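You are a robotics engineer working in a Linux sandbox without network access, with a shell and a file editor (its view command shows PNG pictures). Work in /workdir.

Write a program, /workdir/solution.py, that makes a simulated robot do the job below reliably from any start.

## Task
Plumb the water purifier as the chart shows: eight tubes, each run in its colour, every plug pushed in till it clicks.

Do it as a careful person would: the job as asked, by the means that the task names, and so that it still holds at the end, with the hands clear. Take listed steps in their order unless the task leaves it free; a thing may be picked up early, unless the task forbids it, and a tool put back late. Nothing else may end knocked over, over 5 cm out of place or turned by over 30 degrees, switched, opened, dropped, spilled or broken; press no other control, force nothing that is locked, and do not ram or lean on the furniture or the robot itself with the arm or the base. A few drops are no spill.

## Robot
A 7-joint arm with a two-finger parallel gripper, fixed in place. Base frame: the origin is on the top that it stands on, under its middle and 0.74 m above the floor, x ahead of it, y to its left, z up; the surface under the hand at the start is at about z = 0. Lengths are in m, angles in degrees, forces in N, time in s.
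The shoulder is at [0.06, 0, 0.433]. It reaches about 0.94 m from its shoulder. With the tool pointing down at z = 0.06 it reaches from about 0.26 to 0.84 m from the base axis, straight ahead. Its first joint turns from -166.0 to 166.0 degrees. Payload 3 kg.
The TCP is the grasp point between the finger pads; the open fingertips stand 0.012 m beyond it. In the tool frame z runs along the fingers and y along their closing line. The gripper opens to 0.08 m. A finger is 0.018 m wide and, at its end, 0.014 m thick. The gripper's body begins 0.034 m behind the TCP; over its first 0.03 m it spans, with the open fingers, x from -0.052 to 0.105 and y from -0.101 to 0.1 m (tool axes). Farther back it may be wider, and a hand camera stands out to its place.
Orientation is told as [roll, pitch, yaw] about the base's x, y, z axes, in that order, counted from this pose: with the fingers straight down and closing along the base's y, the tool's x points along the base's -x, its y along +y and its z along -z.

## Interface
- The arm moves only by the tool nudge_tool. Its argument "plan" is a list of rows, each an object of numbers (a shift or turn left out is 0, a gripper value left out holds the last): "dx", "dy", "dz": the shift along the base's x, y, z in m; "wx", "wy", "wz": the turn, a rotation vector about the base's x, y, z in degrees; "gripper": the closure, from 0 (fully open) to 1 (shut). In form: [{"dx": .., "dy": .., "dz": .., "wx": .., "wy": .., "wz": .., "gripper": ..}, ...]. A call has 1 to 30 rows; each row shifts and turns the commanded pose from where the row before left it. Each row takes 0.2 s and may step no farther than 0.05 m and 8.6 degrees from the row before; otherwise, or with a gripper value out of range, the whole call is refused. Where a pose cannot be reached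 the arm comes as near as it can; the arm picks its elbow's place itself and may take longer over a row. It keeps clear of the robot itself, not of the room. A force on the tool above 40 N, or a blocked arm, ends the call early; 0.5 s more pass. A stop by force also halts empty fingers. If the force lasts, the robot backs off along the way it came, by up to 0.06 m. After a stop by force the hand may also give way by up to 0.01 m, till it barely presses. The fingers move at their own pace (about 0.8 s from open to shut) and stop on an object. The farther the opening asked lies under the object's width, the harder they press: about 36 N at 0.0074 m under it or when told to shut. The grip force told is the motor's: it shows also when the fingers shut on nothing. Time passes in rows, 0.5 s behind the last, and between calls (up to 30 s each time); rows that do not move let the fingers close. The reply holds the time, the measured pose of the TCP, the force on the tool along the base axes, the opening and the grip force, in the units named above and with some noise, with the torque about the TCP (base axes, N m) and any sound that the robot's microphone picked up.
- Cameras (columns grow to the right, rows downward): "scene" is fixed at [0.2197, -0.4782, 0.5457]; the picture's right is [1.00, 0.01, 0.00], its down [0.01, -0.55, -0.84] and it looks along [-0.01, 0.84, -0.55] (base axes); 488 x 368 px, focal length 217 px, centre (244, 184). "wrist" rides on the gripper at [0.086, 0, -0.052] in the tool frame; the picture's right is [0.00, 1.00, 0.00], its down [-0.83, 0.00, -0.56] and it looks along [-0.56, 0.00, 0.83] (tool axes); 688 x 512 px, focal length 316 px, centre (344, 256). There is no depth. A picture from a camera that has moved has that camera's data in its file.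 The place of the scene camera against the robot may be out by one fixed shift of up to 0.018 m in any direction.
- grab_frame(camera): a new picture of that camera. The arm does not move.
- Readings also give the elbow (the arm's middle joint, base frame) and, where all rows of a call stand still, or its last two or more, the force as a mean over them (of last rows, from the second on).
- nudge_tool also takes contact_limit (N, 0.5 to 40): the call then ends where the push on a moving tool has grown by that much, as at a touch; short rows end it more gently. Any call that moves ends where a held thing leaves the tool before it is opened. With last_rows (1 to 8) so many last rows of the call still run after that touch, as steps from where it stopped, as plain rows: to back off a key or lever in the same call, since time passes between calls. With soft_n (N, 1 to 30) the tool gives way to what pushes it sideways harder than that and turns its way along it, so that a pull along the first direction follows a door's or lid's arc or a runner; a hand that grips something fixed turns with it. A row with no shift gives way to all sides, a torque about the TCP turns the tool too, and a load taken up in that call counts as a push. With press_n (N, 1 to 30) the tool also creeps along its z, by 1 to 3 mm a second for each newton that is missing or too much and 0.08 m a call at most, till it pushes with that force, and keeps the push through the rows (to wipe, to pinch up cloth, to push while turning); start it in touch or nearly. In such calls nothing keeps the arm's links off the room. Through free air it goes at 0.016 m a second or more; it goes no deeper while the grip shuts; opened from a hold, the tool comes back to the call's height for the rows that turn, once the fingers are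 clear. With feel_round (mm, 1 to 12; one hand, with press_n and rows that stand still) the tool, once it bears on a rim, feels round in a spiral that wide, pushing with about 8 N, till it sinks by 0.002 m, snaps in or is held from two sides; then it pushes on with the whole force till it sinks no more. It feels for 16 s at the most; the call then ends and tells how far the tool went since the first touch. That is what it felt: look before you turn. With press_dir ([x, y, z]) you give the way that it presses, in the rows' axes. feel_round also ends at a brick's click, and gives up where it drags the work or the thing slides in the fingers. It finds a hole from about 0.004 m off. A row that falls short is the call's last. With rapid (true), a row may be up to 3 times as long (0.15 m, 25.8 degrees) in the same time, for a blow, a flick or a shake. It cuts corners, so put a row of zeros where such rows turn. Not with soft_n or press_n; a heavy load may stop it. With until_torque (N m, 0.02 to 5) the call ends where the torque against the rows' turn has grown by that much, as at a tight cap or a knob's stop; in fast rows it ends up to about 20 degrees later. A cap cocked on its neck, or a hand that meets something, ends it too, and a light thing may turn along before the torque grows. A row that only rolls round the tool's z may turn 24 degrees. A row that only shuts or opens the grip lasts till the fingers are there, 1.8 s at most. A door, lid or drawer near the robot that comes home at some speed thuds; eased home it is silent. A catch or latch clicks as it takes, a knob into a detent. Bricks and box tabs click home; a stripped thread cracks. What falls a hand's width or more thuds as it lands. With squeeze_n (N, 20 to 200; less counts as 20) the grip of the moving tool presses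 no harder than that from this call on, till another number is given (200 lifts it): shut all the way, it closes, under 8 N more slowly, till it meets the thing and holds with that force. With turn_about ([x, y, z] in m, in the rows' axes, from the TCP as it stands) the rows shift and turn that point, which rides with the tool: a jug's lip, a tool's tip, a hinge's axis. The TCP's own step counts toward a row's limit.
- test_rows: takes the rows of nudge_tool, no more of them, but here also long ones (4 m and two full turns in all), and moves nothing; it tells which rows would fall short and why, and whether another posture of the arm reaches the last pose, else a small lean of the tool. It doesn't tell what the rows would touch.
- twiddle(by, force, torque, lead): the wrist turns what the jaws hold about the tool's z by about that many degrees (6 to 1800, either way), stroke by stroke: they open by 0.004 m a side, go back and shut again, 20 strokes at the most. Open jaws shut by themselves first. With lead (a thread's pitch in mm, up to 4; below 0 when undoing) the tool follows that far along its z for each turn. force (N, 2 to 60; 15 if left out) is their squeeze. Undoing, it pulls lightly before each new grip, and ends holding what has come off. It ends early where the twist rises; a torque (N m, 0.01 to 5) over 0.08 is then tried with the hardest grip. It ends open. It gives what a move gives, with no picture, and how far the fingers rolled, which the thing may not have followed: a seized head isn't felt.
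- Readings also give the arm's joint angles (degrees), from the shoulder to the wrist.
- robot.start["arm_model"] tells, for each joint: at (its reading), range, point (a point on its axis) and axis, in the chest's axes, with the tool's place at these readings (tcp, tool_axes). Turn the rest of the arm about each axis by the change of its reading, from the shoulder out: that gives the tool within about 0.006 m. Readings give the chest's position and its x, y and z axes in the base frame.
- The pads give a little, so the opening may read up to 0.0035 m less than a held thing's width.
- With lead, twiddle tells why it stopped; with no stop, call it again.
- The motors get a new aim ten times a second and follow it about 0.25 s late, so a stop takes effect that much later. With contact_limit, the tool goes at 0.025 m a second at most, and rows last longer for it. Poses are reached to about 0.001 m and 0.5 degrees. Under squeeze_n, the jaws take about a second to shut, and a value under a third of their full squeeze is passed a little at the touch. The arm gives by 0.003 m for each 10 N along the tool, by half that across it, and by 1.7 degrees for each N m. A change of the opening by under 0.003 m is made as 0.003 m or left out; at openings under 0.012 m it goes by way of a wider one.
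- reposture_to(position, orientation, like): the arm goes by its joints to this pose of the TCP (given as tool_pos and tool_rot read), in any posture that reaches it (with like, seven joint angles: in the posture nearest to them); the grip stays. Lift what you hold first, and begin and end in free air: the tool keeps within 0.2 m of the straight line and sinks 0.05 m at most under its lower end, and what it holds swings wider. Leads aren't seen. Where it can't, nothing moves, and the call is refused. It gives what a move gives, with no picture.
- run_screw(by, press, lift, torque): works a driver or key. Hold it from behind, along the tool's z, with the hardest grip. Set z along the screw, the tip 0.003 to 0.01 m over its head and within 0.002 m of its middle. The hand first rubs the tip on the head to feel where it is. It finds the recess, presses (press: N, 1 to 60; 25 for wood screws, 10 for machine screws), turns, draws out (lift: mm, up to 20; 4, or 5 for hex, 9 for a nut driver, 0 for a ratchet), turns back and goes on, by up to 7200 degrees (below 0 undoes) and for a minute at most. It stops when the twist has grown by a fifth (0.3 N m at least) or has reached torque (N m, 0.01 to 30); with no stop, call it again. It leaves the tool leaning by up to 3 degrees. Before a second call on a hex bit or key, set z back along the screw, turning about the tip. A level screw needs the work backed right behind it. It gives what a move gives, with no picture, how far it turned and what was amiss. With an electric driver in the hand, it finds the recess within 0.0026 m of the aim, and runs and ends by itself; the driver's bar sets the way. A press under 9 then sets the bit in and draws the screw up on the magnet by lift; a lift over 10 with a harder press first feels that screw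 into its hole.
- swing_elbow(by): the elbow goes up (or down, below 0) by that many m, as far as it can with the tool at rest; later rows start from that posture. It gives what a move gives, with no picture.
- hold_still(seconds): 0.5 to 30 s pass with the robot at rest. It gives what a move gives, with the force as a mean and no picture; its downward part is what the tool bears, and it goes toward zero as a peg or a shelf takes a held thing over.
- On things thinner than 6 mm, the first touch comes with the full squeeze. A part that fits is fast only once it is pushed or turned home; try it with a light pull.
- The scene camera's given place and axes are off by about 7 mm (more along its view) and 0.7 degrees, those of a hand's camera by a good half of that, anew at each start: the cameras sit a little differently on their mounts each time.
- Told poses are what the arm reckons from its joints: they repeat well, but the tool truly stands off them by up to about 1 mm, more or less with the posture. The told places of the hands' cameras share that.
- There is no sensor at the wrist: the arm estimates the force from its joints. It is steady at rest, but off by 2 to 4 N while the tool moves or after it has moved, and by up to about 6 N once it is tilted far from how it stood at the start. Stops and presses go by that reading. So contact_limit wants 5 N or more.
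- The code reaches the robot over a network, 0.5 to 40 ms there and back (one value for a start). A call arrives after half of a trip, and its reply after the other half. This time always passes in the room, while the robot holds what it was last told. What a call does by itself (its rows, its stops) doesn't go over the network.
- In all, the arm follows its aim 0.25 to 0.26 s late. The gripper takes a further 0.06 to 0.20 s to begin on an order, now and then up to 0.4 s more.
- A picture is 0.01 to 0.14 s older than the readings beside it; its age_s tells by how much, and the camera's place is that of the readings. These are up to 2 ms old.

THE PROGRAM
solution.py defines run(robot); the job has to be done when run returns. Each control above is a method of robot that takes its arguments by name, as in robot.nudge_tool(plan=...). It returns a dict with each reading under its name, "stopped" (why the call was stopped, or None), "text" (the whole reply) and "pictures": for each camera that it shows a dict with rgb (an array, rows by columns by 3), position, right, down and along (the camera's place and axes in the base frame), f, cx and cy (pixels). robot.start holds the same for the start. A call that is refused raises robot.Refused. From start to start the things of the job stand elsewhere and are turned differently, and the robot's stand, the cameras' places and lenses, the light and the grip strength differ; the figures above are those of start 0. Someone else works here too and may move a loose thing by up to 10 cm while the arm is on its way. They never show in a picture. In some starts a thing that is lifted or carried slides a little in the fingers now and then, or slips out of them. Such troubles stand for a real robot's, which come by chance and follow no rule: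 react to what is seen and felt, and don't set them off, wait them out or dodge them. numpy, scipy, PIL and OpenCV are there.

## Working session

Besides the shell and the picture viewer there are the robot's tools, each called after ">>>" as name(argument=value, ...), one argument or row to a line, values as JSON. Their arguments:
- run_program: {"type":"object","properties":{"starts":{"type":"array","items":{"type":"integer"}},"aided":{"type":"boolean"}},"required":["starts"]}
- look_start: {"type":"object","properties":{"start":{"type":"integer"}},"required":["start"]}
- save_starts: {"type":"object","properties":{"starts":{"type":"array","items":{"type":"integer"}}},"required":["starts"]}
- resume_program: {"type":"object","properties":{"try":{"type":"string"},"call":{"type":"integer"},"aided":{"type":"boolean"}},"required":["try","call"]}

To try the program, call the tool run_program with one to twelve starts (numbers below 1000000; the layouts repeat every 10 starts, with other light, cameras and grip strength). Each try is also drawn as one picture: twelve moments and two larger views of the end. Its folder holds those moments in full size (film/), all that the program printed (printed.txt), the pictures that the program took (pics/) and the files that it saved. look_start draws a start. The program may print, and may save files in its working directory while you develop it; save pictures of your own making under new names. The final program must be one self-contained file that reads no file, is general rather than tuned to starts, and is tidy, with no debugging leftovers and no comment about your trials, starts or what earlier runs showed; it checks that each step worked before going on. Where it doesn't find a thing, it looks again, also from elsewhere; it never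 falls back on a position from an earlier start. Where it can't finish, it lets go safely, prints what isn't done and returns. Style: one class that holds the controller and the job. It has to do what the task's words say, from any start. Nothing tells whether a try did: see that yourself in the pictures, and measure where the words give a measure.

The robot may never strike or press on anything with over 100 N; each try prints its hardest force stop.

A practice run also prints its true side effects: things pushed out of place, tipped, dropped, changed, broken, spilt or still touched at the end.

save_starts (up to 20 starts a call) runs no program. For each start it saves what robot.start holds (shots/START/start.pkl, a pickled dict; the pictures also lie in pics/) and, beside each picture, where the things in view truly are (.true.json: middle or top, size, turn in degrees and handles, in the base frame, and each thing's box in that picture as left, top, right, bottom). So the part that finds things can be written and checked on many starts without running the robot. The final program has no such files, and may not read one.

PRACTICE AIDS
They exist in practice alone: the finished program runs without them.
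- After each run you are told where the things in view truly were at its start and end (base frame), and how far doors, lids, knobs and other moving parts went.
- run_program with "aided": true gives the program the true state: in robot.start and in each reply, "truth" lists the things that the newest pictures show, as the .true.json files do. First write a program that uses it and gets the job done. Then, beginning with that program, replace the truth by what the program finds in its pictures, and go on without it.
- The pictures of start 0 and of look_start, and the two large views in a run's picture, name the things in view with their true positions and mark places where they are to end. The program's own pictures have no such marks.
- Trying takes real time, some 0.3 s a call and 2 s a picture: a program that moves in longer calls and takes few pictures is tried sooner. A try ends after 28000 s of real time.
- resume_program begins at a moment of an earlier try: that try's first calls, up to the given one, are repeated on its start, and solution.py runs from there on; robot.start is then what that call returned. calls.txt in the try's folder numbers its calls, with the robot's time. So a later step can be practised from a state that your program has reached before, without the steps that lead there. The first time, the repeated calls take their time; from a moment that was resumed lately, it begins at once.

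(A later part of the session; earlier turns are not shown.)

View /workdir/v/a.png

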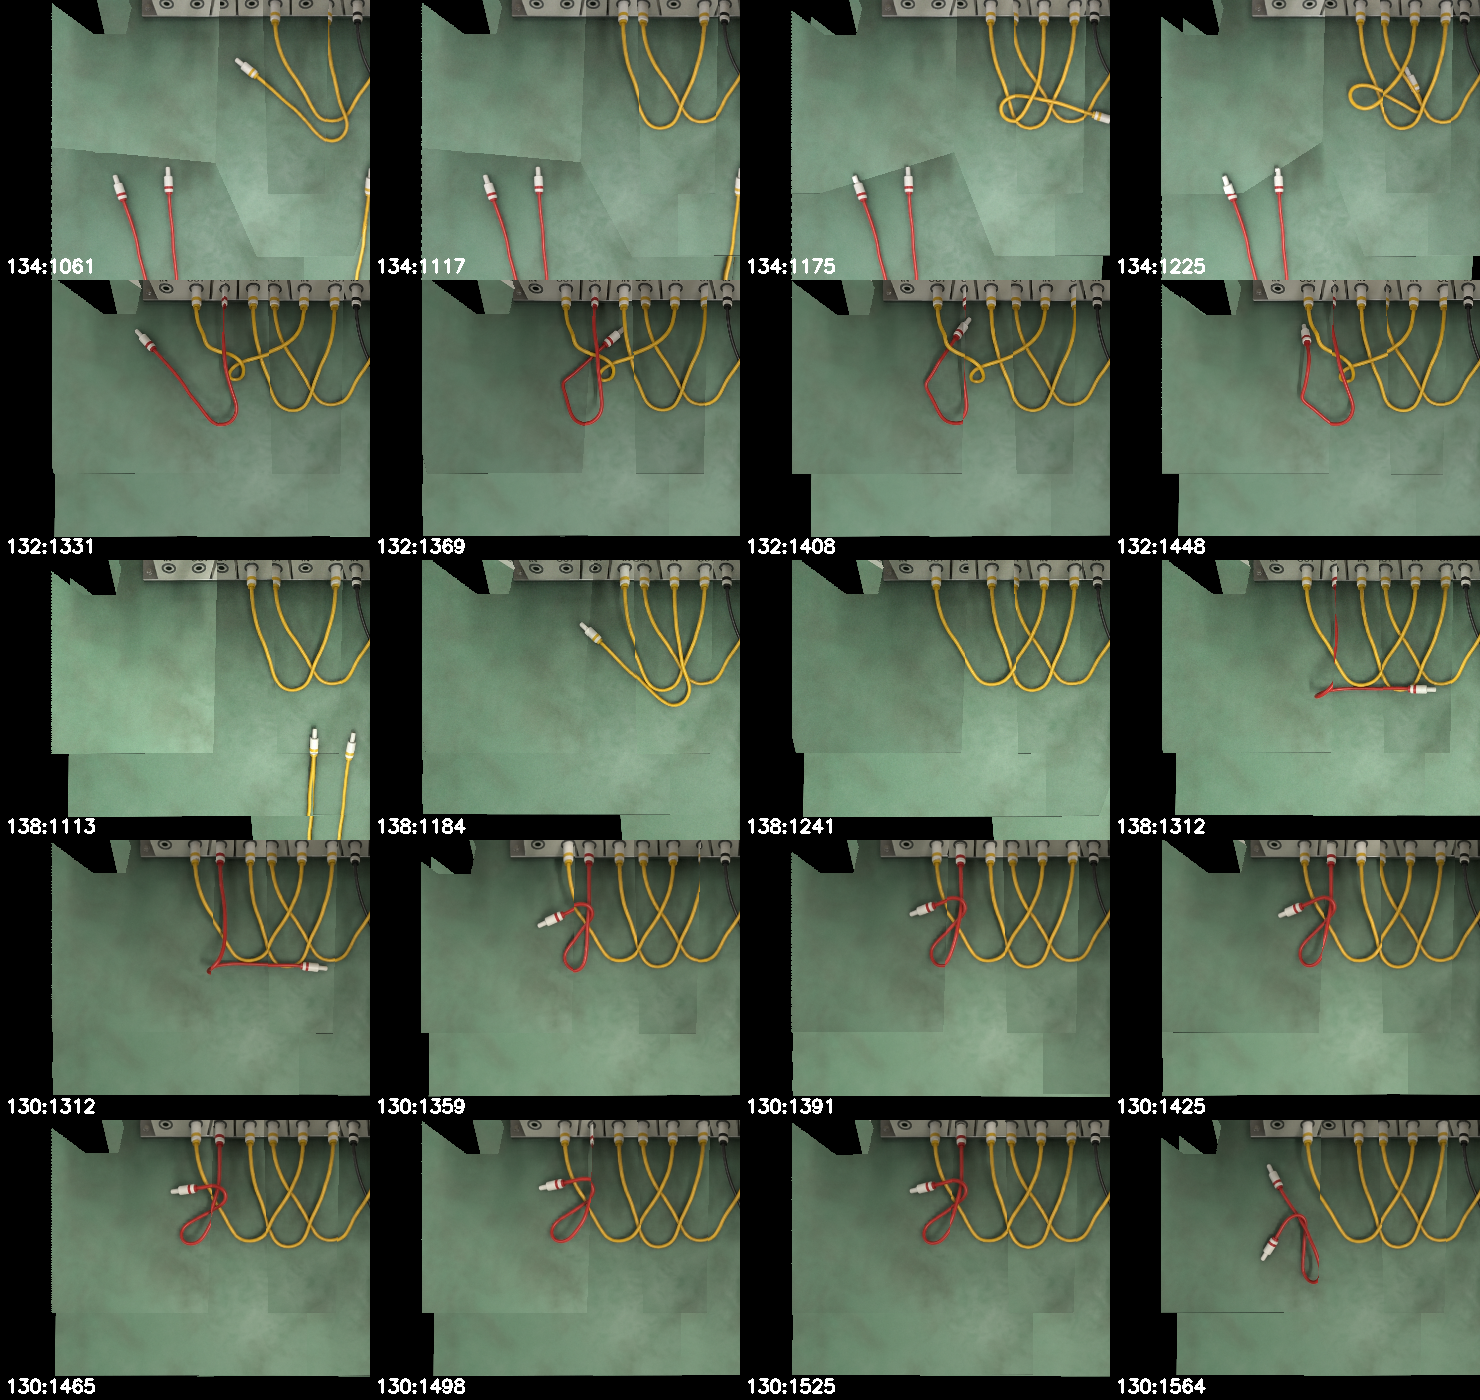

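```bash
cd /workdir && cmp solution.py old/final_038.py && echo identical; wc -l solution.py; python3 -c "import ast;ast.parse(open('solution.py').read());print('parses')"; grep -nE "open\(|pickle|truth|imwrite|\.save\(|start [0-9]|TODO|debug|trial" solution.py; grep -nE "^class |^def |^import |^from " solution.py; ls
```

```text
identical
1668 solution.py
parses
212:    trials = expected + np.array([(0, y, z) for y, z in product(steps, steps)])
213:    likeness = ring_likeness(view, trials, Y)
216:    centre = trials[likeness.argmax()]
329:        trials = grid(np.arange(0, 360, 15), [-0.003, 0.002, 0.006], [0])
330:        poses = np.c_[spot + direction(trials[:, 0], trials[:, 2]) * trials[:, 1:2], trials[:, ::2]]
363:        trials = grid(np.arange(0, 0.055, 0.003), [-30, -15, 0, 15, 30], [0])
364:        poses = np.c_[pose[:3] + trials[:, :1] * ray / ray[2], np.full(len(trials), pose[3]), trials[:, 1]]
365:        pose = poses[(plug_likeness(watchers, colour, poses) - trials[:, 0] - 0.001 * np.abs(trials[:, 1])).argmax()]
566:        def misfit(trial):
567:            errors = ((project(view, np.concatenate(outline(trial), 1)[0]) - found) * normals).sum(1)
568:            return np.r_[errors * good, np.repeat((trial - prior) / spread, 9) / 4]
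11:from itertools import combinations, product
12:from types import SimpleNamespace
14:import cv2
15:import numpy as np
16:from scipy.ndimage import map_coordinates
17:from scipy.optimize import least_squares
18:from scipy.spatial.distance import cdist
19:from scipy.spatial.transform import Rotation
53:def unit(v):
57:def turn(axis, degrees):
61:def aim(yaw, tilt):
66:def rotation_between(start, end):
71:def bearing(v):
75:def wrapped(degrees):
79:def port_place(index):
83:def port_y(index):
87:def grid(xs, ys, zs):
91:def box_distance(points, low, high):
97:def finger_points(opening):
103:def body_points():
116:def project(view, points):
122:def at_height(view, pixels, z):
129:def sample(view, image, points, outside=np.nan):
135:def ring_likeness(view, centres, along):
145:def find_row(view):
176:def ring_edges(view, centre, reach=0.002):
188:def subsample_peak(profiles):
199:def robust_fit(design, values, scale):
209:def find_ring(view, expected, reach):
228:def ramp(value, start, end):
233:def classify(view, table_colour, hidden):
251:def plug_pattern():
276:def direction(yaw, pitch):
281:def plug_likeness(views, colour, poses):
296:def seeing(views, point):
301:def new_plug(colour, pose, likeness, port=None):
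307:def fit_plug(views, colour, pose, spread, random, rounds=7):
320:def plug_hints(view):
338:def spine(plug):
343:def gap(points, others):
347:def same_plug(views, plug, other):
354:def find_plugs(views, seated, random):
372:def tube_misfit(views, colour, points):
386:def trace(views, plug, steps):
413:def join(one, other):
428:def matchings(ends):
438:def pair_up(views, plugs, count):
474:def hidden_mate(views, plug):
484:def curl(plug):
489:def resting_point(centre, yaw, mate_centre, mate_yaw, station):
505:def centre_line(plug):
514:def interruption(views, line, at):
528:def overlap(views, plug, other):
545:def spokes_at(degrees):
550:def fit_edges(view, images, outline, values, prior, spread, reach):
576:def paleness(view):
581:def port_shift(view, port):
591:def held_outline(grip):
602:def pitched(grip, pitch):
607:def find_grip(views, place, hand, expected):
643:def chain(plug):
652:def clutter(plugs, plug):
658:def obstacles(balls, place):
669:def ball_gap(balls, place, tool, low, high):
674:def finger_gap(balls, place, tool, opening):
680:def finger_room(firm, raised, place, tool, opening):
691:def camera_gap(balls, place, tool):
697:def cramped(space):
702:def loose_tubes(plugs):
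707:def intrudes(tube, zone):
712:class Plumber:
1667:def run(robot):
dv.py
fake.py
fin.sh
fm.py
kin.py
kin2.py
lg.py
lib0.py
lib1.py
mk.sh
mkx.py
mo.py
mont.py
old
pics
pk.py
plotk.py
pm.py
ports.py
runs
sc.py
shots
solution.py
src
st.py
start0
t1.py
t10.py
t11.py
t12.py
t13.py
t14.py
t15.py
t16.py
t17.py
t18.py
t19.py
t2.py
t20.py
t20b.py
t21.py
t22.py
t23.py
t24.py
t25.py
t26.py
t27.py
t28.py
t29.py
t3.py
t30.py
t31.py
t32.py
t33.py
t34.py
t35.py
t36.py
t37.py
t38.py
t39.py
t4.py
t5.py
t5b.py
t6.py
t7.py
t8.py
t9.py
t_kin.py
t_kin2.py
t_kin3.py
t_kin4.py
t_rows.py
tr.py
tri.py
v
x1.py
x2.py
x3.py
x4.py
```

```bash
cd /workdir && sed -n 1,52p solution.py && sed -n 640,1130p solution.py
```

```text
"""Plumb the water purifier: run eight tubes between its sixteen push-in ports.

The hand camera finds the row of ports and is calibrated on it. Then the robot surveys the table, traces every
tube from plug to plug and takes one step: it moves a tube out of the way or pushes one plug home. It surveys
again after each step, so whatever has slipped or been moved is found anew.

Once the purifier is found, all places are in its frame: the origin is on the table under the middle of the port
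face, x goes into the face, y to the left and z up. Lengths are in m and angles in degrees. A plug's pose, on the
table or as a "grip" in the hand's axes, is (x, y, z, yaw, pitch).
"""
from itertools import combinations, product
from types import SimpleNamespace

import cv2
import numpy as np
from scipy.ndimage import map_coordinates
from scipy.optimize import least_squares
from scipy.spatial.distance import cdist
from scipy.spatial.transform import Rotation

# The ports from left to right, and the chart's runs in the order of work: colour, right port, left port.
PORTS = ["SEDIMENT IN", "SEDIMENT OUT", "FEED OUT", "PUMP IN", "PUMP OUT", "CARBON IN", "CARBON OUT", "DRAIN IN",
         "MEMBRANE IN", "MEMBRANE PURE", "MEMBRANE WASTE", "LAMP IN", "LAMP OUT", "METER IN", "METER OUT", "TAP IN"]
CHART = [("blue", 15, 12), ("blue", 14, 11), ("blue", 13, 9), ("black", 10, 7),
         ("yellow", 8, 4), ("yellow", 6, 3), ("yellow", 5, 1), ("red", 2, 0)]
COLOURS = ("red", "yellow", "black", "blue")

# The purifier, its tubes and its table.
PITCH, PORT_HEIGHT, RING = 0.048, 0.040, 0.0116  # the ports' spacing, their height and the radius of their rims
TIP, SHOULDER, COLLET = 0.022, 0.006, 0.026      # from a plug's middle: forward, forward and back
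TUBE_STEPS, TUBE_STEP = 42, 0.009                # a tube's course is traced in so many steps of this length
WIDTH = 0.075                                    # between the plugs of a tube that is laid down
TABLE_BACK, TABLE_SIDE = -0.51, 0.58

# The robot: its pole and stand in the base frame, its camera in the tool frame.
X, Y, Z = np.eye(3)
DOWN = np.diag([-1.0, 1.0, -1.0])
POLE = np.array([-0.16, 0.15])
STAND = np.array([[-0.21, -0.135, 0.064], [0.152, 0.195, 0.102]])
CAMERA, SIGHT = np.array([0.086, 0.0, -0.052]), np.array([-0.56, 0.0, 0.83])
OPEN = 0.08

# The way of working.
TILT = 22                                        # of the fingers, which keeps the hand's body off the face
HOVER, CARRY, HANG = 0.05, 0.10, 0.385           # heights: over a grasp, to carry a plug, to lift a tube clear
GOOD_GRIP = np.array([0.018, 0, -0.008, 0, 0])
SHOWING = np.array([-0.012, 0, -0.003])          # from a port to the tip of a held plug while it is measured
MAX_STEPS, PATIENCE = 90, 20                     # steps in all, and on one run before the others get their turn


# ---------------------------------------------------------------- geometry


# ---------------------------------------------------------------- room for the hand

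def chain(plug):
    """Balls (x, y, z, radius) that fill a plug and its tube, and how far behind its middle each one lies."""
    stations = np.array([-0.018, -0.012, -0.002, 0.003, 0.008, 0.013, 0.018])
    balls = np.c_[plug.centre - np.outer(stations, plug.axis), np.where(stations < -0.01, 0.004, 0.0075)]
    tube = np.vstack([plug.course, (plug.course[1:] + plug.course[:-1]) / 2])
    along = np.r_[np.arange(len(plug.course)), np.arange(len(plug.course) - 1) + 0.5]
    return np.vstack([balls, np.c_[tube, np.full(len(tube), 0.0032)]]), np.r_[stations, COLLET + TUBE_STEP * along]


def clutter(plugs, plug):
    """Balls that fill everything on the table but a plug and its tube."""
    return np.vstack([np.zeros((0, 4))] + [chain(other)[0][:7 if other is plug.mate else None]
                                           for other in plugs if other is not plug])


def obstacles(balls, place):
    """What fingers that come down on a place must pass: the firm balls near it, and those of raised tubes.

    Each ball stands for the whole column below it.
    """
    balls = balls[np.linalg.norm(balls[:, :2] - place[:2], axis=1) < 0.06]
    raised = (balls[:, 3] < 0.0035) & (balls[:, 2] > max(place[2], 0.0075) + 0.017)
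    return [np.vstack([part[part[:, 2] > drop] - [0, 0, drop, 0] for drop in np.arange(0, 0.08, 0.006)])
            for part in (balls[~raised], balls[raised])]


def ball_gap(balls, place, tool, low, high):
    """The least gap between balls and a box that is given in the tool frame."""
    return np.min(box_distance((balls[:, :3] - place) @ tool, low, high) - balls[:, 3], initial=0.02)


def finger_gap(balls, place, tool, opening):
    """The least gap between balls and the fingers, with the space between the fingers."""
    return min(ball_gap(balls, place, tool, [-0.009, -half, -0.05], [0.009, half, end])
               for half, end in ((opening / 2 + 0.014, 0.012), (opening / 2 + 0.018, -0.002)))


def finger_room(firm, raised, place, tool, opening):
    """The gap round the fingers, and how far aside they must come down in order to push raised tubes away."""
    gaps = {}
    for aside in (0, 0.008, -0.008, 0.016, -0.016):
        gaps[aside] = finger_gap(raised, place + aside * tool[:, 1], tool, opening)
        if gaps[aside] > 0.004:
            break
    aside = min(gaps, key=lambda aside: cramped(gaps[aside]) + 40 * abs(aside))
    return min(gaps[aside], finger_gap(firm, place, tool, opening)), aside


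def camera_gap(balls, place, tool):
    """The least gap between the camera and balls, which give way until they lie on something."""
    low = np.c_[balls[:, :2], np.minimum(balls[:, 2], balls[:, 3] + 0.005), balls[:, 3]]
    return ball_gap(low, place, tool, [0.076, -0.014, -0.06], [0.092, 0.014, -0.035])


def cramped(space):
    """Cost of a gap: none from 6 mm on, 1 at a touch."""
    return np.maximum(0, 1 - space / 0.006) ** 2


def loose_tubes(plugs):
    """The tubes with neither end in a port, each given by its right plug."""
    return [plug for plug in plugs if plug.port is None and plug.mate.port is None and curl(plug) > 0]


def intrudes(tube, zone):
    """Whether a tube lies where a loop between two places along the row would come down on it."""
    x, y, _ = centre_line(tube)[0].T
    return ((x > -0.22) & (y > zone[0]) & (y < zone[1])).sum() > 20

class Plumber:
    """Holds the robot's controls and does the job."""

    def __init__(self, robot):
        self.robot = robot
        self.last = robot.start
        self.origin, self.axes = np.zeros(3), np.eye(3)
        self.mount = np.zeros(6)
        self.side = 1
        self.random = np.random.default_rng(0)
        model = robot.start["arm_model"]
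        chest, chest_axes = np.array(robot.start["chest position"]), np.array(robot.start["chest axes"])
        self.arm = SimpleNamespace(
            at=np.array(model["at"]), limits=np.array(model["range"]).T,
            points=np.array(model["point"]) @ chest_axes + chest,
            axes=unit(np.array(model["axis"]) @ chest_axes),
            tcp=np.array(model["tcp"]) @ chest_axes + chest,
            tool=(np.array(model["tool_axes"]) @ chest_axes).T)
        self.trail = []
        self.plugged = set()
        self.attempts = []
        self.steps_spent = dict.fromkeys(CHART, 0)
        self.table_colour = None

    # ------------------------------------------------------------ readings

    @property
    def place(self):
        return (np.array(self.last["tool_pos"]) - self.origin) @ self.axes

    @property
    def tool(self):
        return self.axes.T @ Rotation.from_euler("xyz", self.last["tool_rot"], degrees=True).as_matrix() @ DOWN

    @property
    def hand(self):
        """Axes that ride with the tool and are level when it has its usual tilt."""
        return self.tool @ aim(0, TILT).T

    @property
    def joints(self):
        return np.array(self.last["joint angles"], float)

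    @property
    def force(self):
        return np.array(self.last["force"]) @ self.axes

    # ------------------------------------------------------------ kinematics

    def forward(self, joints):
        """Tool place and axes, and each joint's point and axis, for rows of angles (base frame)."""
        arm, count = self.arm, len(joints)
        angles = np.radians(joints - arm.at)[..., None, None]
        spin, shift = np.tile(np.eye(3), (count, 1, 1)), np.zeros((count, 3))
        points, axes = np.zeros((2, count, 7, 3))
        for i in range(7):
            points[:, i], axes[:, i] = spin @ arm.points[i] + shift, spin @ arm.axes[i]
            cross = np.cross(np.eye(3), arm.axes[i])
            spin = spin @ (np.eye(3) + np.sin(angles[:, i]) * cross + (1 - np.cos(angles[:, i])) * (cross @ cross))
            shift = points[:, i] - spin @ arm.points[i]
        return spin @ arm.tcp + shift, spin @ arm.tool, points, axes

    def solve(self, place, tools, seeds, rounds):
        """Postures that reach a pose from the seeds, how awkward each is, and the way its elbow can swing."""
        place, tools = self.origin + self.axes @ place, self.axes @ tools
        joints = np.array(seeds)
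        for _ in range(rounds):
            tcp, held, points, axes = self.forward(joints)
            error = np.c_[place - tcp, 0.15 * np.cross(held, tools, axis=-2).sum(-1)]
            jacobian = np.concatenate([np.cross(axes, tcp[:, None] - points), 0.3 * axes], 2)
            normal = jacobian.transpose(0, 2, 1) @ jacobian + 1e-4 * np.eye(6)
            step = np.degrees(jacobian @ np.linalg.solve(normal, error[..., None]))[..., 0]
            step *= np.minimum(1, 20 / np.maximum(np.abs(step).max(1, keepdims=True), 1e-9))
            joints = np.clip(joints + step, *self.arm.limits)
        missed = np.linalg.norm(error, axis=1) > 0.001
        return joints, np.where(missed, np.inf, self.awkwardness(joints, points)), np.linalg.svd(jacobian)[0][..., -1]

    def awkwardness(self, joints, points):
        """Low with the joints off their limits and the elbow out to one side, clear of the pole."""
        low, high = self.arm.limits
        margin = np.minimum(joints - low, high - joints)
        shoulder, elbow, wrist = points[:, 1], points[:, 3], points[:, 4]
        line = unit(wrist - shoulder)
        left = unit(np.cross(Z, line))
        swivel = np.degrees(np.arctan2(((elbow - shoulder) * left).sum(1),
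                                       ((elbow - shoulder) * np.cross(line, left)).sum(1)))
        pole = np.min([np.linalg.norm(p[:, :2] - POLE, axis=1)
                       for p in (elbow, points[:, 2], (elbow + shoulder) / 2)], 0)
        return ((3 * np.maximum(0, 1 - margin / 20) ** 3 + 8 * np.maximum(0, 1 - margin / 6) ** 2).sum(1)
                + 2 * np.maximum(0, 1 - joints[:, 1] / 20) ** 2 + 2 * np.maximum(0, 1 - joints[:, 5] / 10) ** 2
                + 4 * np.maximum(0, (60 - joints[:, 3]) / 30) ** 2 + np.maximum(0, (joints[:, 3] - 158) / 7) ** 2
                + 4 * np.maximum(0, (0.18 - pole) / 0.07) ** 3
                + 0.8 * ((swivel - 50 * self.side) / 45) ** 2)

    def strain(self, place, tool):
        """The awkwardness of the easiest posture that is found for a pose."""
        seeds = self.joints + np.random.default_rng(0).normal(size=(16, 7)) * [25, 20, 20, 10, 40, 20, 70]
        return self.solve(place, tool, seeds, 25)[1].min()

    def extend(self, steps, place, tools, moves, line):
        """Add the steps that the moves (step before, lean, swing) lead to, keeping the cheapest of like ones."""
        parents, leans, _ = zip(*moves)
        seeds = [parent.joints + swing * parent.swing for parent, _, swing in moves]
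        joints, awkward, swings = self.solve(place, tools[list(leans)], seeds, 6)
        change = joints - [parent.joints for parent in parents]
        costs = 0.3 * awkward + 0.08 * np.array(leans) + 0.0002 * (change ** 2).sum(1) + [step.cost for step in parents]
        added = {}
        for k in np.argsort(costs):
            key = (leans[k], *np.round(joints[k, [0, 4, 6]] / 14))
            possible = awkward[k] < max(9, parents[k].awkward + 1) and np.abs(change[k]).max() < 45
            if possible and (key not in steps or costs[k] < steps[key].cost):
                steps[key] = added[key] = SimpleNamespace(
                    place=place, tool=tools[leans[k]], joints=joints[k], swing=swings[k], lean=leans[k],
                    cost=costs[k], awkward=awkward[k], parent=parents[k], line=line)
        return added.values()

    def steps_to(self, place, tools, before, swings, line):
        """The ways to reach a place from the steps before, with any of the tools and so many elbow swings."""
        steps = {}
        moves = [(step, lean, 0) for step in before for lean in range(len(tools)) if abs(lean - step.lean) <= 2]
        for _ in range(swings + 1):
            if moves:
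                added = self.extend(steps, place, np.array(tools), moves, line)
                moves = [(step, step.lean, swing) for step in added for swing in (-20, 20)]
        return sorted(steps.values(), key=lambda step: step.cost + step.awkward)[:100]

    # ------------------------------------------------------------ moving

    def clearance(self, points):
        """How far each point is from the purifier, its chart, its plugs and the robot's stand."""
        x, y, z = np.moveaxis(points, -1, 0)
        gaps = [box_distance(points, [0, -0.39, -1], [1, 0.39, 0.175]),
                box_distance(points, [-0.008, -0.42, -1], [1, 0.42, 0.005]),
                np.maximum(0.9 * (0.045 + 0.43 * np.maximum(z - 0.13, 0) - x), z - 0.47),
                box_distance(points @ self.axes.T + self.origin, *STAND)]
        for port in self.plugged:
            gaps.append(np.linalg.norm([np.minimum(x + COLLET, 0), y - port_y(port), z - PORT_HEIGHT], axis=0) - 0.0075)
        return np.min(gaps, 0)

    def hand_clearance(self, place, tool, opening):
        return self.clearance(place + np.vstack([finger_points(opening), body_points()]) @ tool.T).min()

    def nudge(self, shift=(0, 0, 0), spin=(0, 0, 0), opening=None, step=0.04, rest=0, **options):
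        """Shift and turn the tool in a straight line, in rows no longer than step."""
        count = int(max(1, np.ceil(np.linalg.norm(shift) / step), np.ceil(np.linalg.norm(spin) / 8)))
        values = np.r_[self.axes @ shift, self.axes @ spin] / count
        row = dict(zip(("dx", "dy", "dz", "wx", "wy", "wz"), values.tolist()))
        if opening is not None:
            row["gripper"] = max(0.0, 1 - opening / OPEN)
        rows = [row] * count + [{"dx": 0.0}] * rest
        for first in range(0, len(rows), 30):
            self.last = self.robot.nudge_tool(plan=rows[first:first + 30], **options)
            if self.last["stopped"]:
                break
        return self.last["stopped"]

    def slide_to(self, place, tool=None, **options):
        spin = np.zeros(3) if tool is None else rotation_between(self.tool, tool)
        return self.nudge(place - self.place, spin, **options)

    def settle(self, place, tool, within=0.0004):
        """Bring the tool to a nearby pose as exactly as the arm's friction lets it."""
        self.slide_to(place, tool, step=0.01)
        for _ in range(4):
            if np.abs(place - self.place).max() > within:
                self.nudge(0.7 * (place - self.place))

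    def set_fingers(self, opening):
        if self.nudge(opening=opening):
            self.nudge(0.0005 * Z, opening=opening)

    def route(self, poses, start=None, plain=0):
        """The least awkward steps along straight lines through the poses, or None if they are out of reach.

        In free air the elbow may swing and the hand may lean back, but not on the last `plain` lines.
        """
        if not start:
            awkward = self.awkwardness(self.joints[None], self.forward(self.joints[None])[2])[0]
            start = SimpleNamespace(place=self.place, tool=self.tool, joints=self.joints, swing=0, lean=0, cost=0,
                                    awkward=awkward)
        ends, place, tool, swings = [start], start.place, start.tool, 10
        first_room = self.hand_clearance(place, tool, OPEN / 2)
        if place[2] > 0.04 and first_room > 0.012 and plain < len(poses):
            ends, swings = self.steps_to(place, [tool], ends, swings, 1) or ends, 2
        for line, (goal, goal_tool) in enumerate(poses, 1):
            spin = rotation_between(tool, goal_tool)
            count = int(max(1, np.ceil(np.linalg.norm(goal - place) / 0.06), np.ceil(np.linalg.norm(spin) / 12)))
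            for k in range(1, count + 1):
                here, tools = place + (goal - place) * k / count, [turn(spin, k / count) @ tool]
                room = self.hand_clearance(here, tools[0], OPEN / 2)
                if room < min(0.003, first_room - 0.002 if line == 1 else 1) and line <= len(poses) - plain:
                    return None
                free = line <= len(poses) - plain and here[2] > 0.04 and room > 0.012
                for back in (12, 24, 36, 48) if free and (line, k) != (len(poses) - plain, count) else ():
                    if self.hand_clearance(here, tools[0] @ turn(Y, back), OPEN / 2) < 0.012:
                        break
                    tools.append(tools[0] @ turn(Y, back))
                ends = self.steps_to(here, tools, ends, swings * free, line)
                swings = 2 if free else swings
                if not ends:
                    return None
            place, tool = goal, goal_tool
        steps = [min(ends, key=lambda step: step.cost + 2 * step.awkward)]
        while steps[0].parent is not start:
            steps.insert(0, steps[0].parent)
        return steps[1:] if steps[0].place is start.place else steps

    def strays(self, joints):
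        """How far the hand leaves its straight way when the joints run evenly to a posture."""
        places, tools, _, _ = self.forward(np.linspace(self.joints, joints, 5))
        marks = places[:, None] + np.array([[0, 0, 0], [0, 0.1, -0.03], [0, -0.1, -0.03]]) @ tools.transpose(0, 2, 1)
        return np.linalg.norm(marks - np.linspace(marks[0], marks[-1], 5), axis=-1).max()

    def follow(self, steps):
        """Go along a route in as few joint moves as keep close to it."""
        while steps:
            count = sum(step.line == steps[0].line for step in steps)
            while count > 1 and self.strays(steps[count - 1].joints) > 0.018:
                count -= 1
            while not self.reposture(steps[count - 1]):
                if count == 1:
                    self.slide_to(steps[0].place, steps[0].tool)
                    break
                count //= 2
            if self.last["stopped"]:
                raise RuntimeError(f"a move was stopped ({self.last['stopped']})")
            if np.linalg.norm(self.place - steps[count - 1].place) > 0.015:
                raise RuntimeError("a move fell short")
            self.mark_trail()
            steps = steps[count:]

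    def carry(self, steps):
        """Go along a route slowly with something in the hand, stopping if it catches."""
        for step in steps:
            if step.place is step.parent.place:
                self.reposture(step)
            else:
                self.slide_to(step.place, step.tool, contact_limit=12)
            self.mark_trail()
            if self.last["grip_width"] < 0.002:
                raise RuntimeError("it slipped out of the fingers")
            if self.last["stopped"]:
                raise RuntimeError(f"carrying was stopped ({self.last['stopped']})")

    def mark_trail(self):
        """Remember the present pose and posture as a way back, if the hand is above the tubes."""
        if self.place[2] > 0.095:
            self.trail.append(SimpleNamespace(place=self.place, tool=self.tool, joints=self.joints, line=1))

    def reposture(self, step):
        """Go to a step's pose and posture by the joints; False if the robot refuses."""
        angles = Rotation.from_matrix(self.axes @ step.tool @ DOWN).as_euler("xyz", degrees=True)
        try:
            self.last = self.robot.reposture_to(position=(self.origin + self.axes @ step.place).tolist(),
                                                orientation=angles.tolist(), like=step.joints.tolist())
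        except self.robot.Refused:
            return False
        return True

    def way_to(self, place, tool, then=()):
        """A route that keeps above the tubes and off the purifier, comes down on a pose and goes plainly on."""
        def above(point, held, room):
            points = [np.r_[point[0] - back, point[1], max(point[2], 0.12)] for back in np.arange(0, 0.1, 0.01)]
            return max(points, key=lambda point: min(room, self.hand_clearance(point, held, OPEN))), held

        near = np.linalg.norm(place - self.place) < 0.02 and np.linalg.norm(rotation_between(self.tool, tool)) < 35
        for room in (0.025, 0.008):
            poses = [pose for end in ((self.place, self.tool), (place, tool)) for pose in [above(*end, room)]
                     if np.linalg.norm(pose[0] - end[0]) > 0.005 and not near] + [(place, tool)]
            steps = self.route(poses + list(then), plain=len(then))
            if steps:
                return [step for step in steps if step.line <= len(poses)], steps[-1]
        return None, None

    def travel(self, place, tool):
        """Go to a pose; False, with nothing moved, if there is no way there."""
        way, _ = self.way_to(place, tool)
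        self.follow(way)
        return bool(way)

    # ------------------------------------------------------------ finding the purifier

    def view_of(self, picture):
        """A picture together with its camera's place and axes in the present frame."""
        view = SimpleNamespace(
            rgb=picture["rgb"], grey=cv2.cvtColor(picture["rgb"], cv2.COLOR_RGB2GRAY).astype(np.float32),
            focal=picture["f"], centre=np.array([picture["cx"], picture["cy"]]) - 0.5,
            told_origin=np.array(picture["position"], float),
            told_axes=Rotation.from_matrix(np.c_[picture["right"], picture["down"], picture["along"]]).as_matrix())
        return self.placed(view)

    def placed(self, view):
        """The view with its camera where the calibration says that it truly is."""
        view.origin = (view.told_origin + view.told_axes @ self.mount[3:] - self.origin) @ self.axes
        view.axes = self.axes.T @ view.told_axes @ Rotation.from_rotvec(self.mount[:3]).as_matrix()
        return view

    def look(self):
        return self.view_of(self.robot.grab_frame(camera="wrist")["pictures"]["wrist"])

    def spot_purifier(self):
        """Set the frame on some port of the row, looking round from close to the base until the row is seen."""
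        self.origin, self.axes = np.zeros(3), np.eye(3)
        best = find_row(self.look())
        side = np.copysign(1, -best[2] if best[0] > 0.1 and abs(best[2]) > 20 else self.place[1])
        for azimuth, yaw in side * np.array([(20, -35), (45, -10), (-20, 35), (-45, 10), (0, 0), (70, 30), (-70, -30)]):
            if best[0] > 0.8:
                break
            self.slide_to(turn(Z, bearing(self.place)) @ [0.37, 0, max(self.place[2], 0.3)])
            while abs(azimuth - bearing(self.place)) > 35:
                heading = bearing(self.place) + np.copysign(30, azimuth - bearing(self.place))
                if self.slide_to(turn(Z, heading) @ [0.37, 0, 0.3], aim(0, 0)):
                    raise RuntimeError("the hand was stopped while looking round")
            self.slide_to(turn(Z, azimuth) @ [0.37, 0, 0.3], aim(yaw, 0))
            best = max(best, find_row(self.look()), key=lambda row: row[0])
        if best[0] < 0.3:
            raise RuntimeError("the purifier was not found")
        self.origin, self.axes = best[1] * [1, 1, 0], turn(Z, best[2])
        self.side = -1 if best[2] > 20 else 1

    def unfold(self):
        """Reach out in free air and swing the elbow to its working side."""
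        ahead, aside, _ = self.origin @ self.axes
        lateral = self.side * np.sqrt(max(0, 0.6 ** 2 - (ahead - 0.14) ** 2))
        place = np.array([-0.14, lateral - aside, 0.28])
        self.slide_to(np.r_[min(self.place[0], -0.07), self.place[1], max(self.place[2], 0.2)], aim(0, -5))
        self.slide_to(place, aim(0, -5))
        self.follow(self.route([(place, aim(0, -10))]))

    def study(self, index, sightings, yaw, tilt, distance, roll=0):
        """Look at a port, add the ports that show to the sightings and refit; False if the view is out of reach."""
        for back, farther in product((0, 8, 16), (0, 0.03)):
            tool = turn(X, roll) @ aim(yaw, tilt - back)
            place = port_place(index) - tool @ (CAMERA + (distance + farther) * SIGHT)
            if self.hand_clearance(place, tool, OPEN) > 0.02 and self.travel(place, tool):
                view, reach = self.look(), 0.006 if len(sightings) > 25 else 0.012
                for near in index + np.arange(-7, 8):
                    centre = find_ring(view, port_place(near), reach)
                    if centre is not None:
                        sightings.append((view, near, project(view, centre)))
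                self.adjust(sightings)
                return True
        return False

    def calibrate(self):
        """Find all sixteen ports, and from them the purifier's frame and the camera's true mount."""
        sightings = []
        for index, yaw in ((7.5, 0), (5.5, 15), (9.5, -15), (3.5, 0), (11.5, 0)):
            if len(sightings) < 3:
                self.study(index, sightings, yaw, 0, 0.25)
        for attempt in range(12):
            seen = sorted(index for _, index, _ in sightings)
            if len(seen) < 3 or seen[-1] - seen[0] >= len(PORTS) - 1:
                break
            end, outward = (seen[0], 1) if attempt % 2 else (seen[-1], -1)
            yaw, distance = self.random.uniform([0, 0.21], [20, 0.26])
            for inward in range(5):
                if self.study(end + outward * inward, sightings, outward * (yaw + 5 * inward), 5, distance):
                    break
        seen = sorted(index for _, index, _ in sightings)
        if not seen or seen[-1] - seen[0] != len(PORTS) - 1:
            raise RuntimeError("the row of ports was not seen from end to end")
        middle = min(seen[0] + np.arange(3, 13),
                     key=lambda index: abs(np.linalg.norm(self.origin + self.axes @ port_place(index)) - 0.62))
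        for pose in ((30, 20, 0.25), (0, 25, 0.2, 15), (0, 25, 0.2, -15), (-30, 20, 0.25)):
            self.study(middle, sightings, *pose)
        self.origin, self.trail = self.origin - self.axes @ (seen[0] * PITCH * Y), []

    def adjust(self, sightings):
        """Fit the frame and the camera's mount to all sightings of ports so far."""
        origin, axes = self.origin, self.axes
        spread = np.r_[[0.007] * 3, [0.004] * 3, 0.0003]
        views = {id(view): view for view, _, _ in sightings}.values()

        def misfit(values):
            self.mount, self.origin = values[:6], origin + values[6:9]
            self.axes = turn(Z, np.degrees(values[9])) @ axes
            for view in views:
                self.placed(view)
            errors = [project(view, port_place(index)) - pixel for view, index, pixel in sightings]
            return np.r_[np.ravel(errors), 0.5 * np.r_[self.mount, self.origin[2]] / spread]

        fit = least_squares(misfit, np.r_[self.mount, np.zeros(4)], loss="soft_l1", f_scale=0.5, x_scale=0.001)
        misfit(fit.x)

    def recentre(self, offset):
        """Correct the calibration, since a held plug was seen that far to the left of the fingers' middle."""
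        self.mount[3] -= 0.7 * offset
        self.origin = self.origin - 0.7 * offset * self.axes[:, 1]

    # ------------------------------------------------------------ surveying the table

    def look_down(self):
        """A view of the table with its pixels classified, less those of the fingers and the stand."""
        return self.classified(self.look(), self.place, self.tool, self.last["grip_width"])

    def classified(self, view, place, tool, opening):
        """Classify a view that was taken with the hand in this pose and so far open."""
        height, width = view.grey.shape
        pixels = np.stack(np.meshgrid(np.arange(width), np.arange(height)), -1).astype(float)
        hidden = np.zeros((height, width), np.uint8)
        outline = np.array([(-0.002, 0.014), (0.016, 0.014), (-0.002, -0.012), (0.008, -0.034), (0.042, -0.034)])
        for side in (-1, 1):
            corners = np.array([(x, side * (opening / 2 + y), z) for x in (-0.011, 0.011) for y, z in outline])
            cv2.fillConvexPoly(hidden, cv2.convexHull(project(view, place + corners @ tool.T).astype(np.int32)), 1)
        for z in np.linspace(*STAND[:, 2], 3):
            if view.origin[2] > z:
                flat = (at_height(view, pixels, z) @ self.axes.T + self.origin)[..., :2]
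                hidden |= ((flat > STAND[0, :2]) & (flat < STAND[1, :2])).all(-1)
        x, y, _ = np.moveaxis(at_height(view, pixels, 0), -1, 0)
        hidden |= (x < TABLE_BACK) | (np.abs(y) > TABLE_SIDE)
        if self.table_colour is None:
            self.table_colour = np.median(view.rgb[(x < -0.02) & (x > -0.25) & (np.abs(y) < 0.4) & (hidden == 0)], 0)
        return classify(view, self.table_colour, hidden > 0)

    def view_from(self, choices):
        """A list with the view from the first of the choices (x, y, z, tilt) that can be reached, if any."""
        if not any(self.travel(np.array(choice[:3]), aim(0, choice[3])) for choice in choices):
            return []
```

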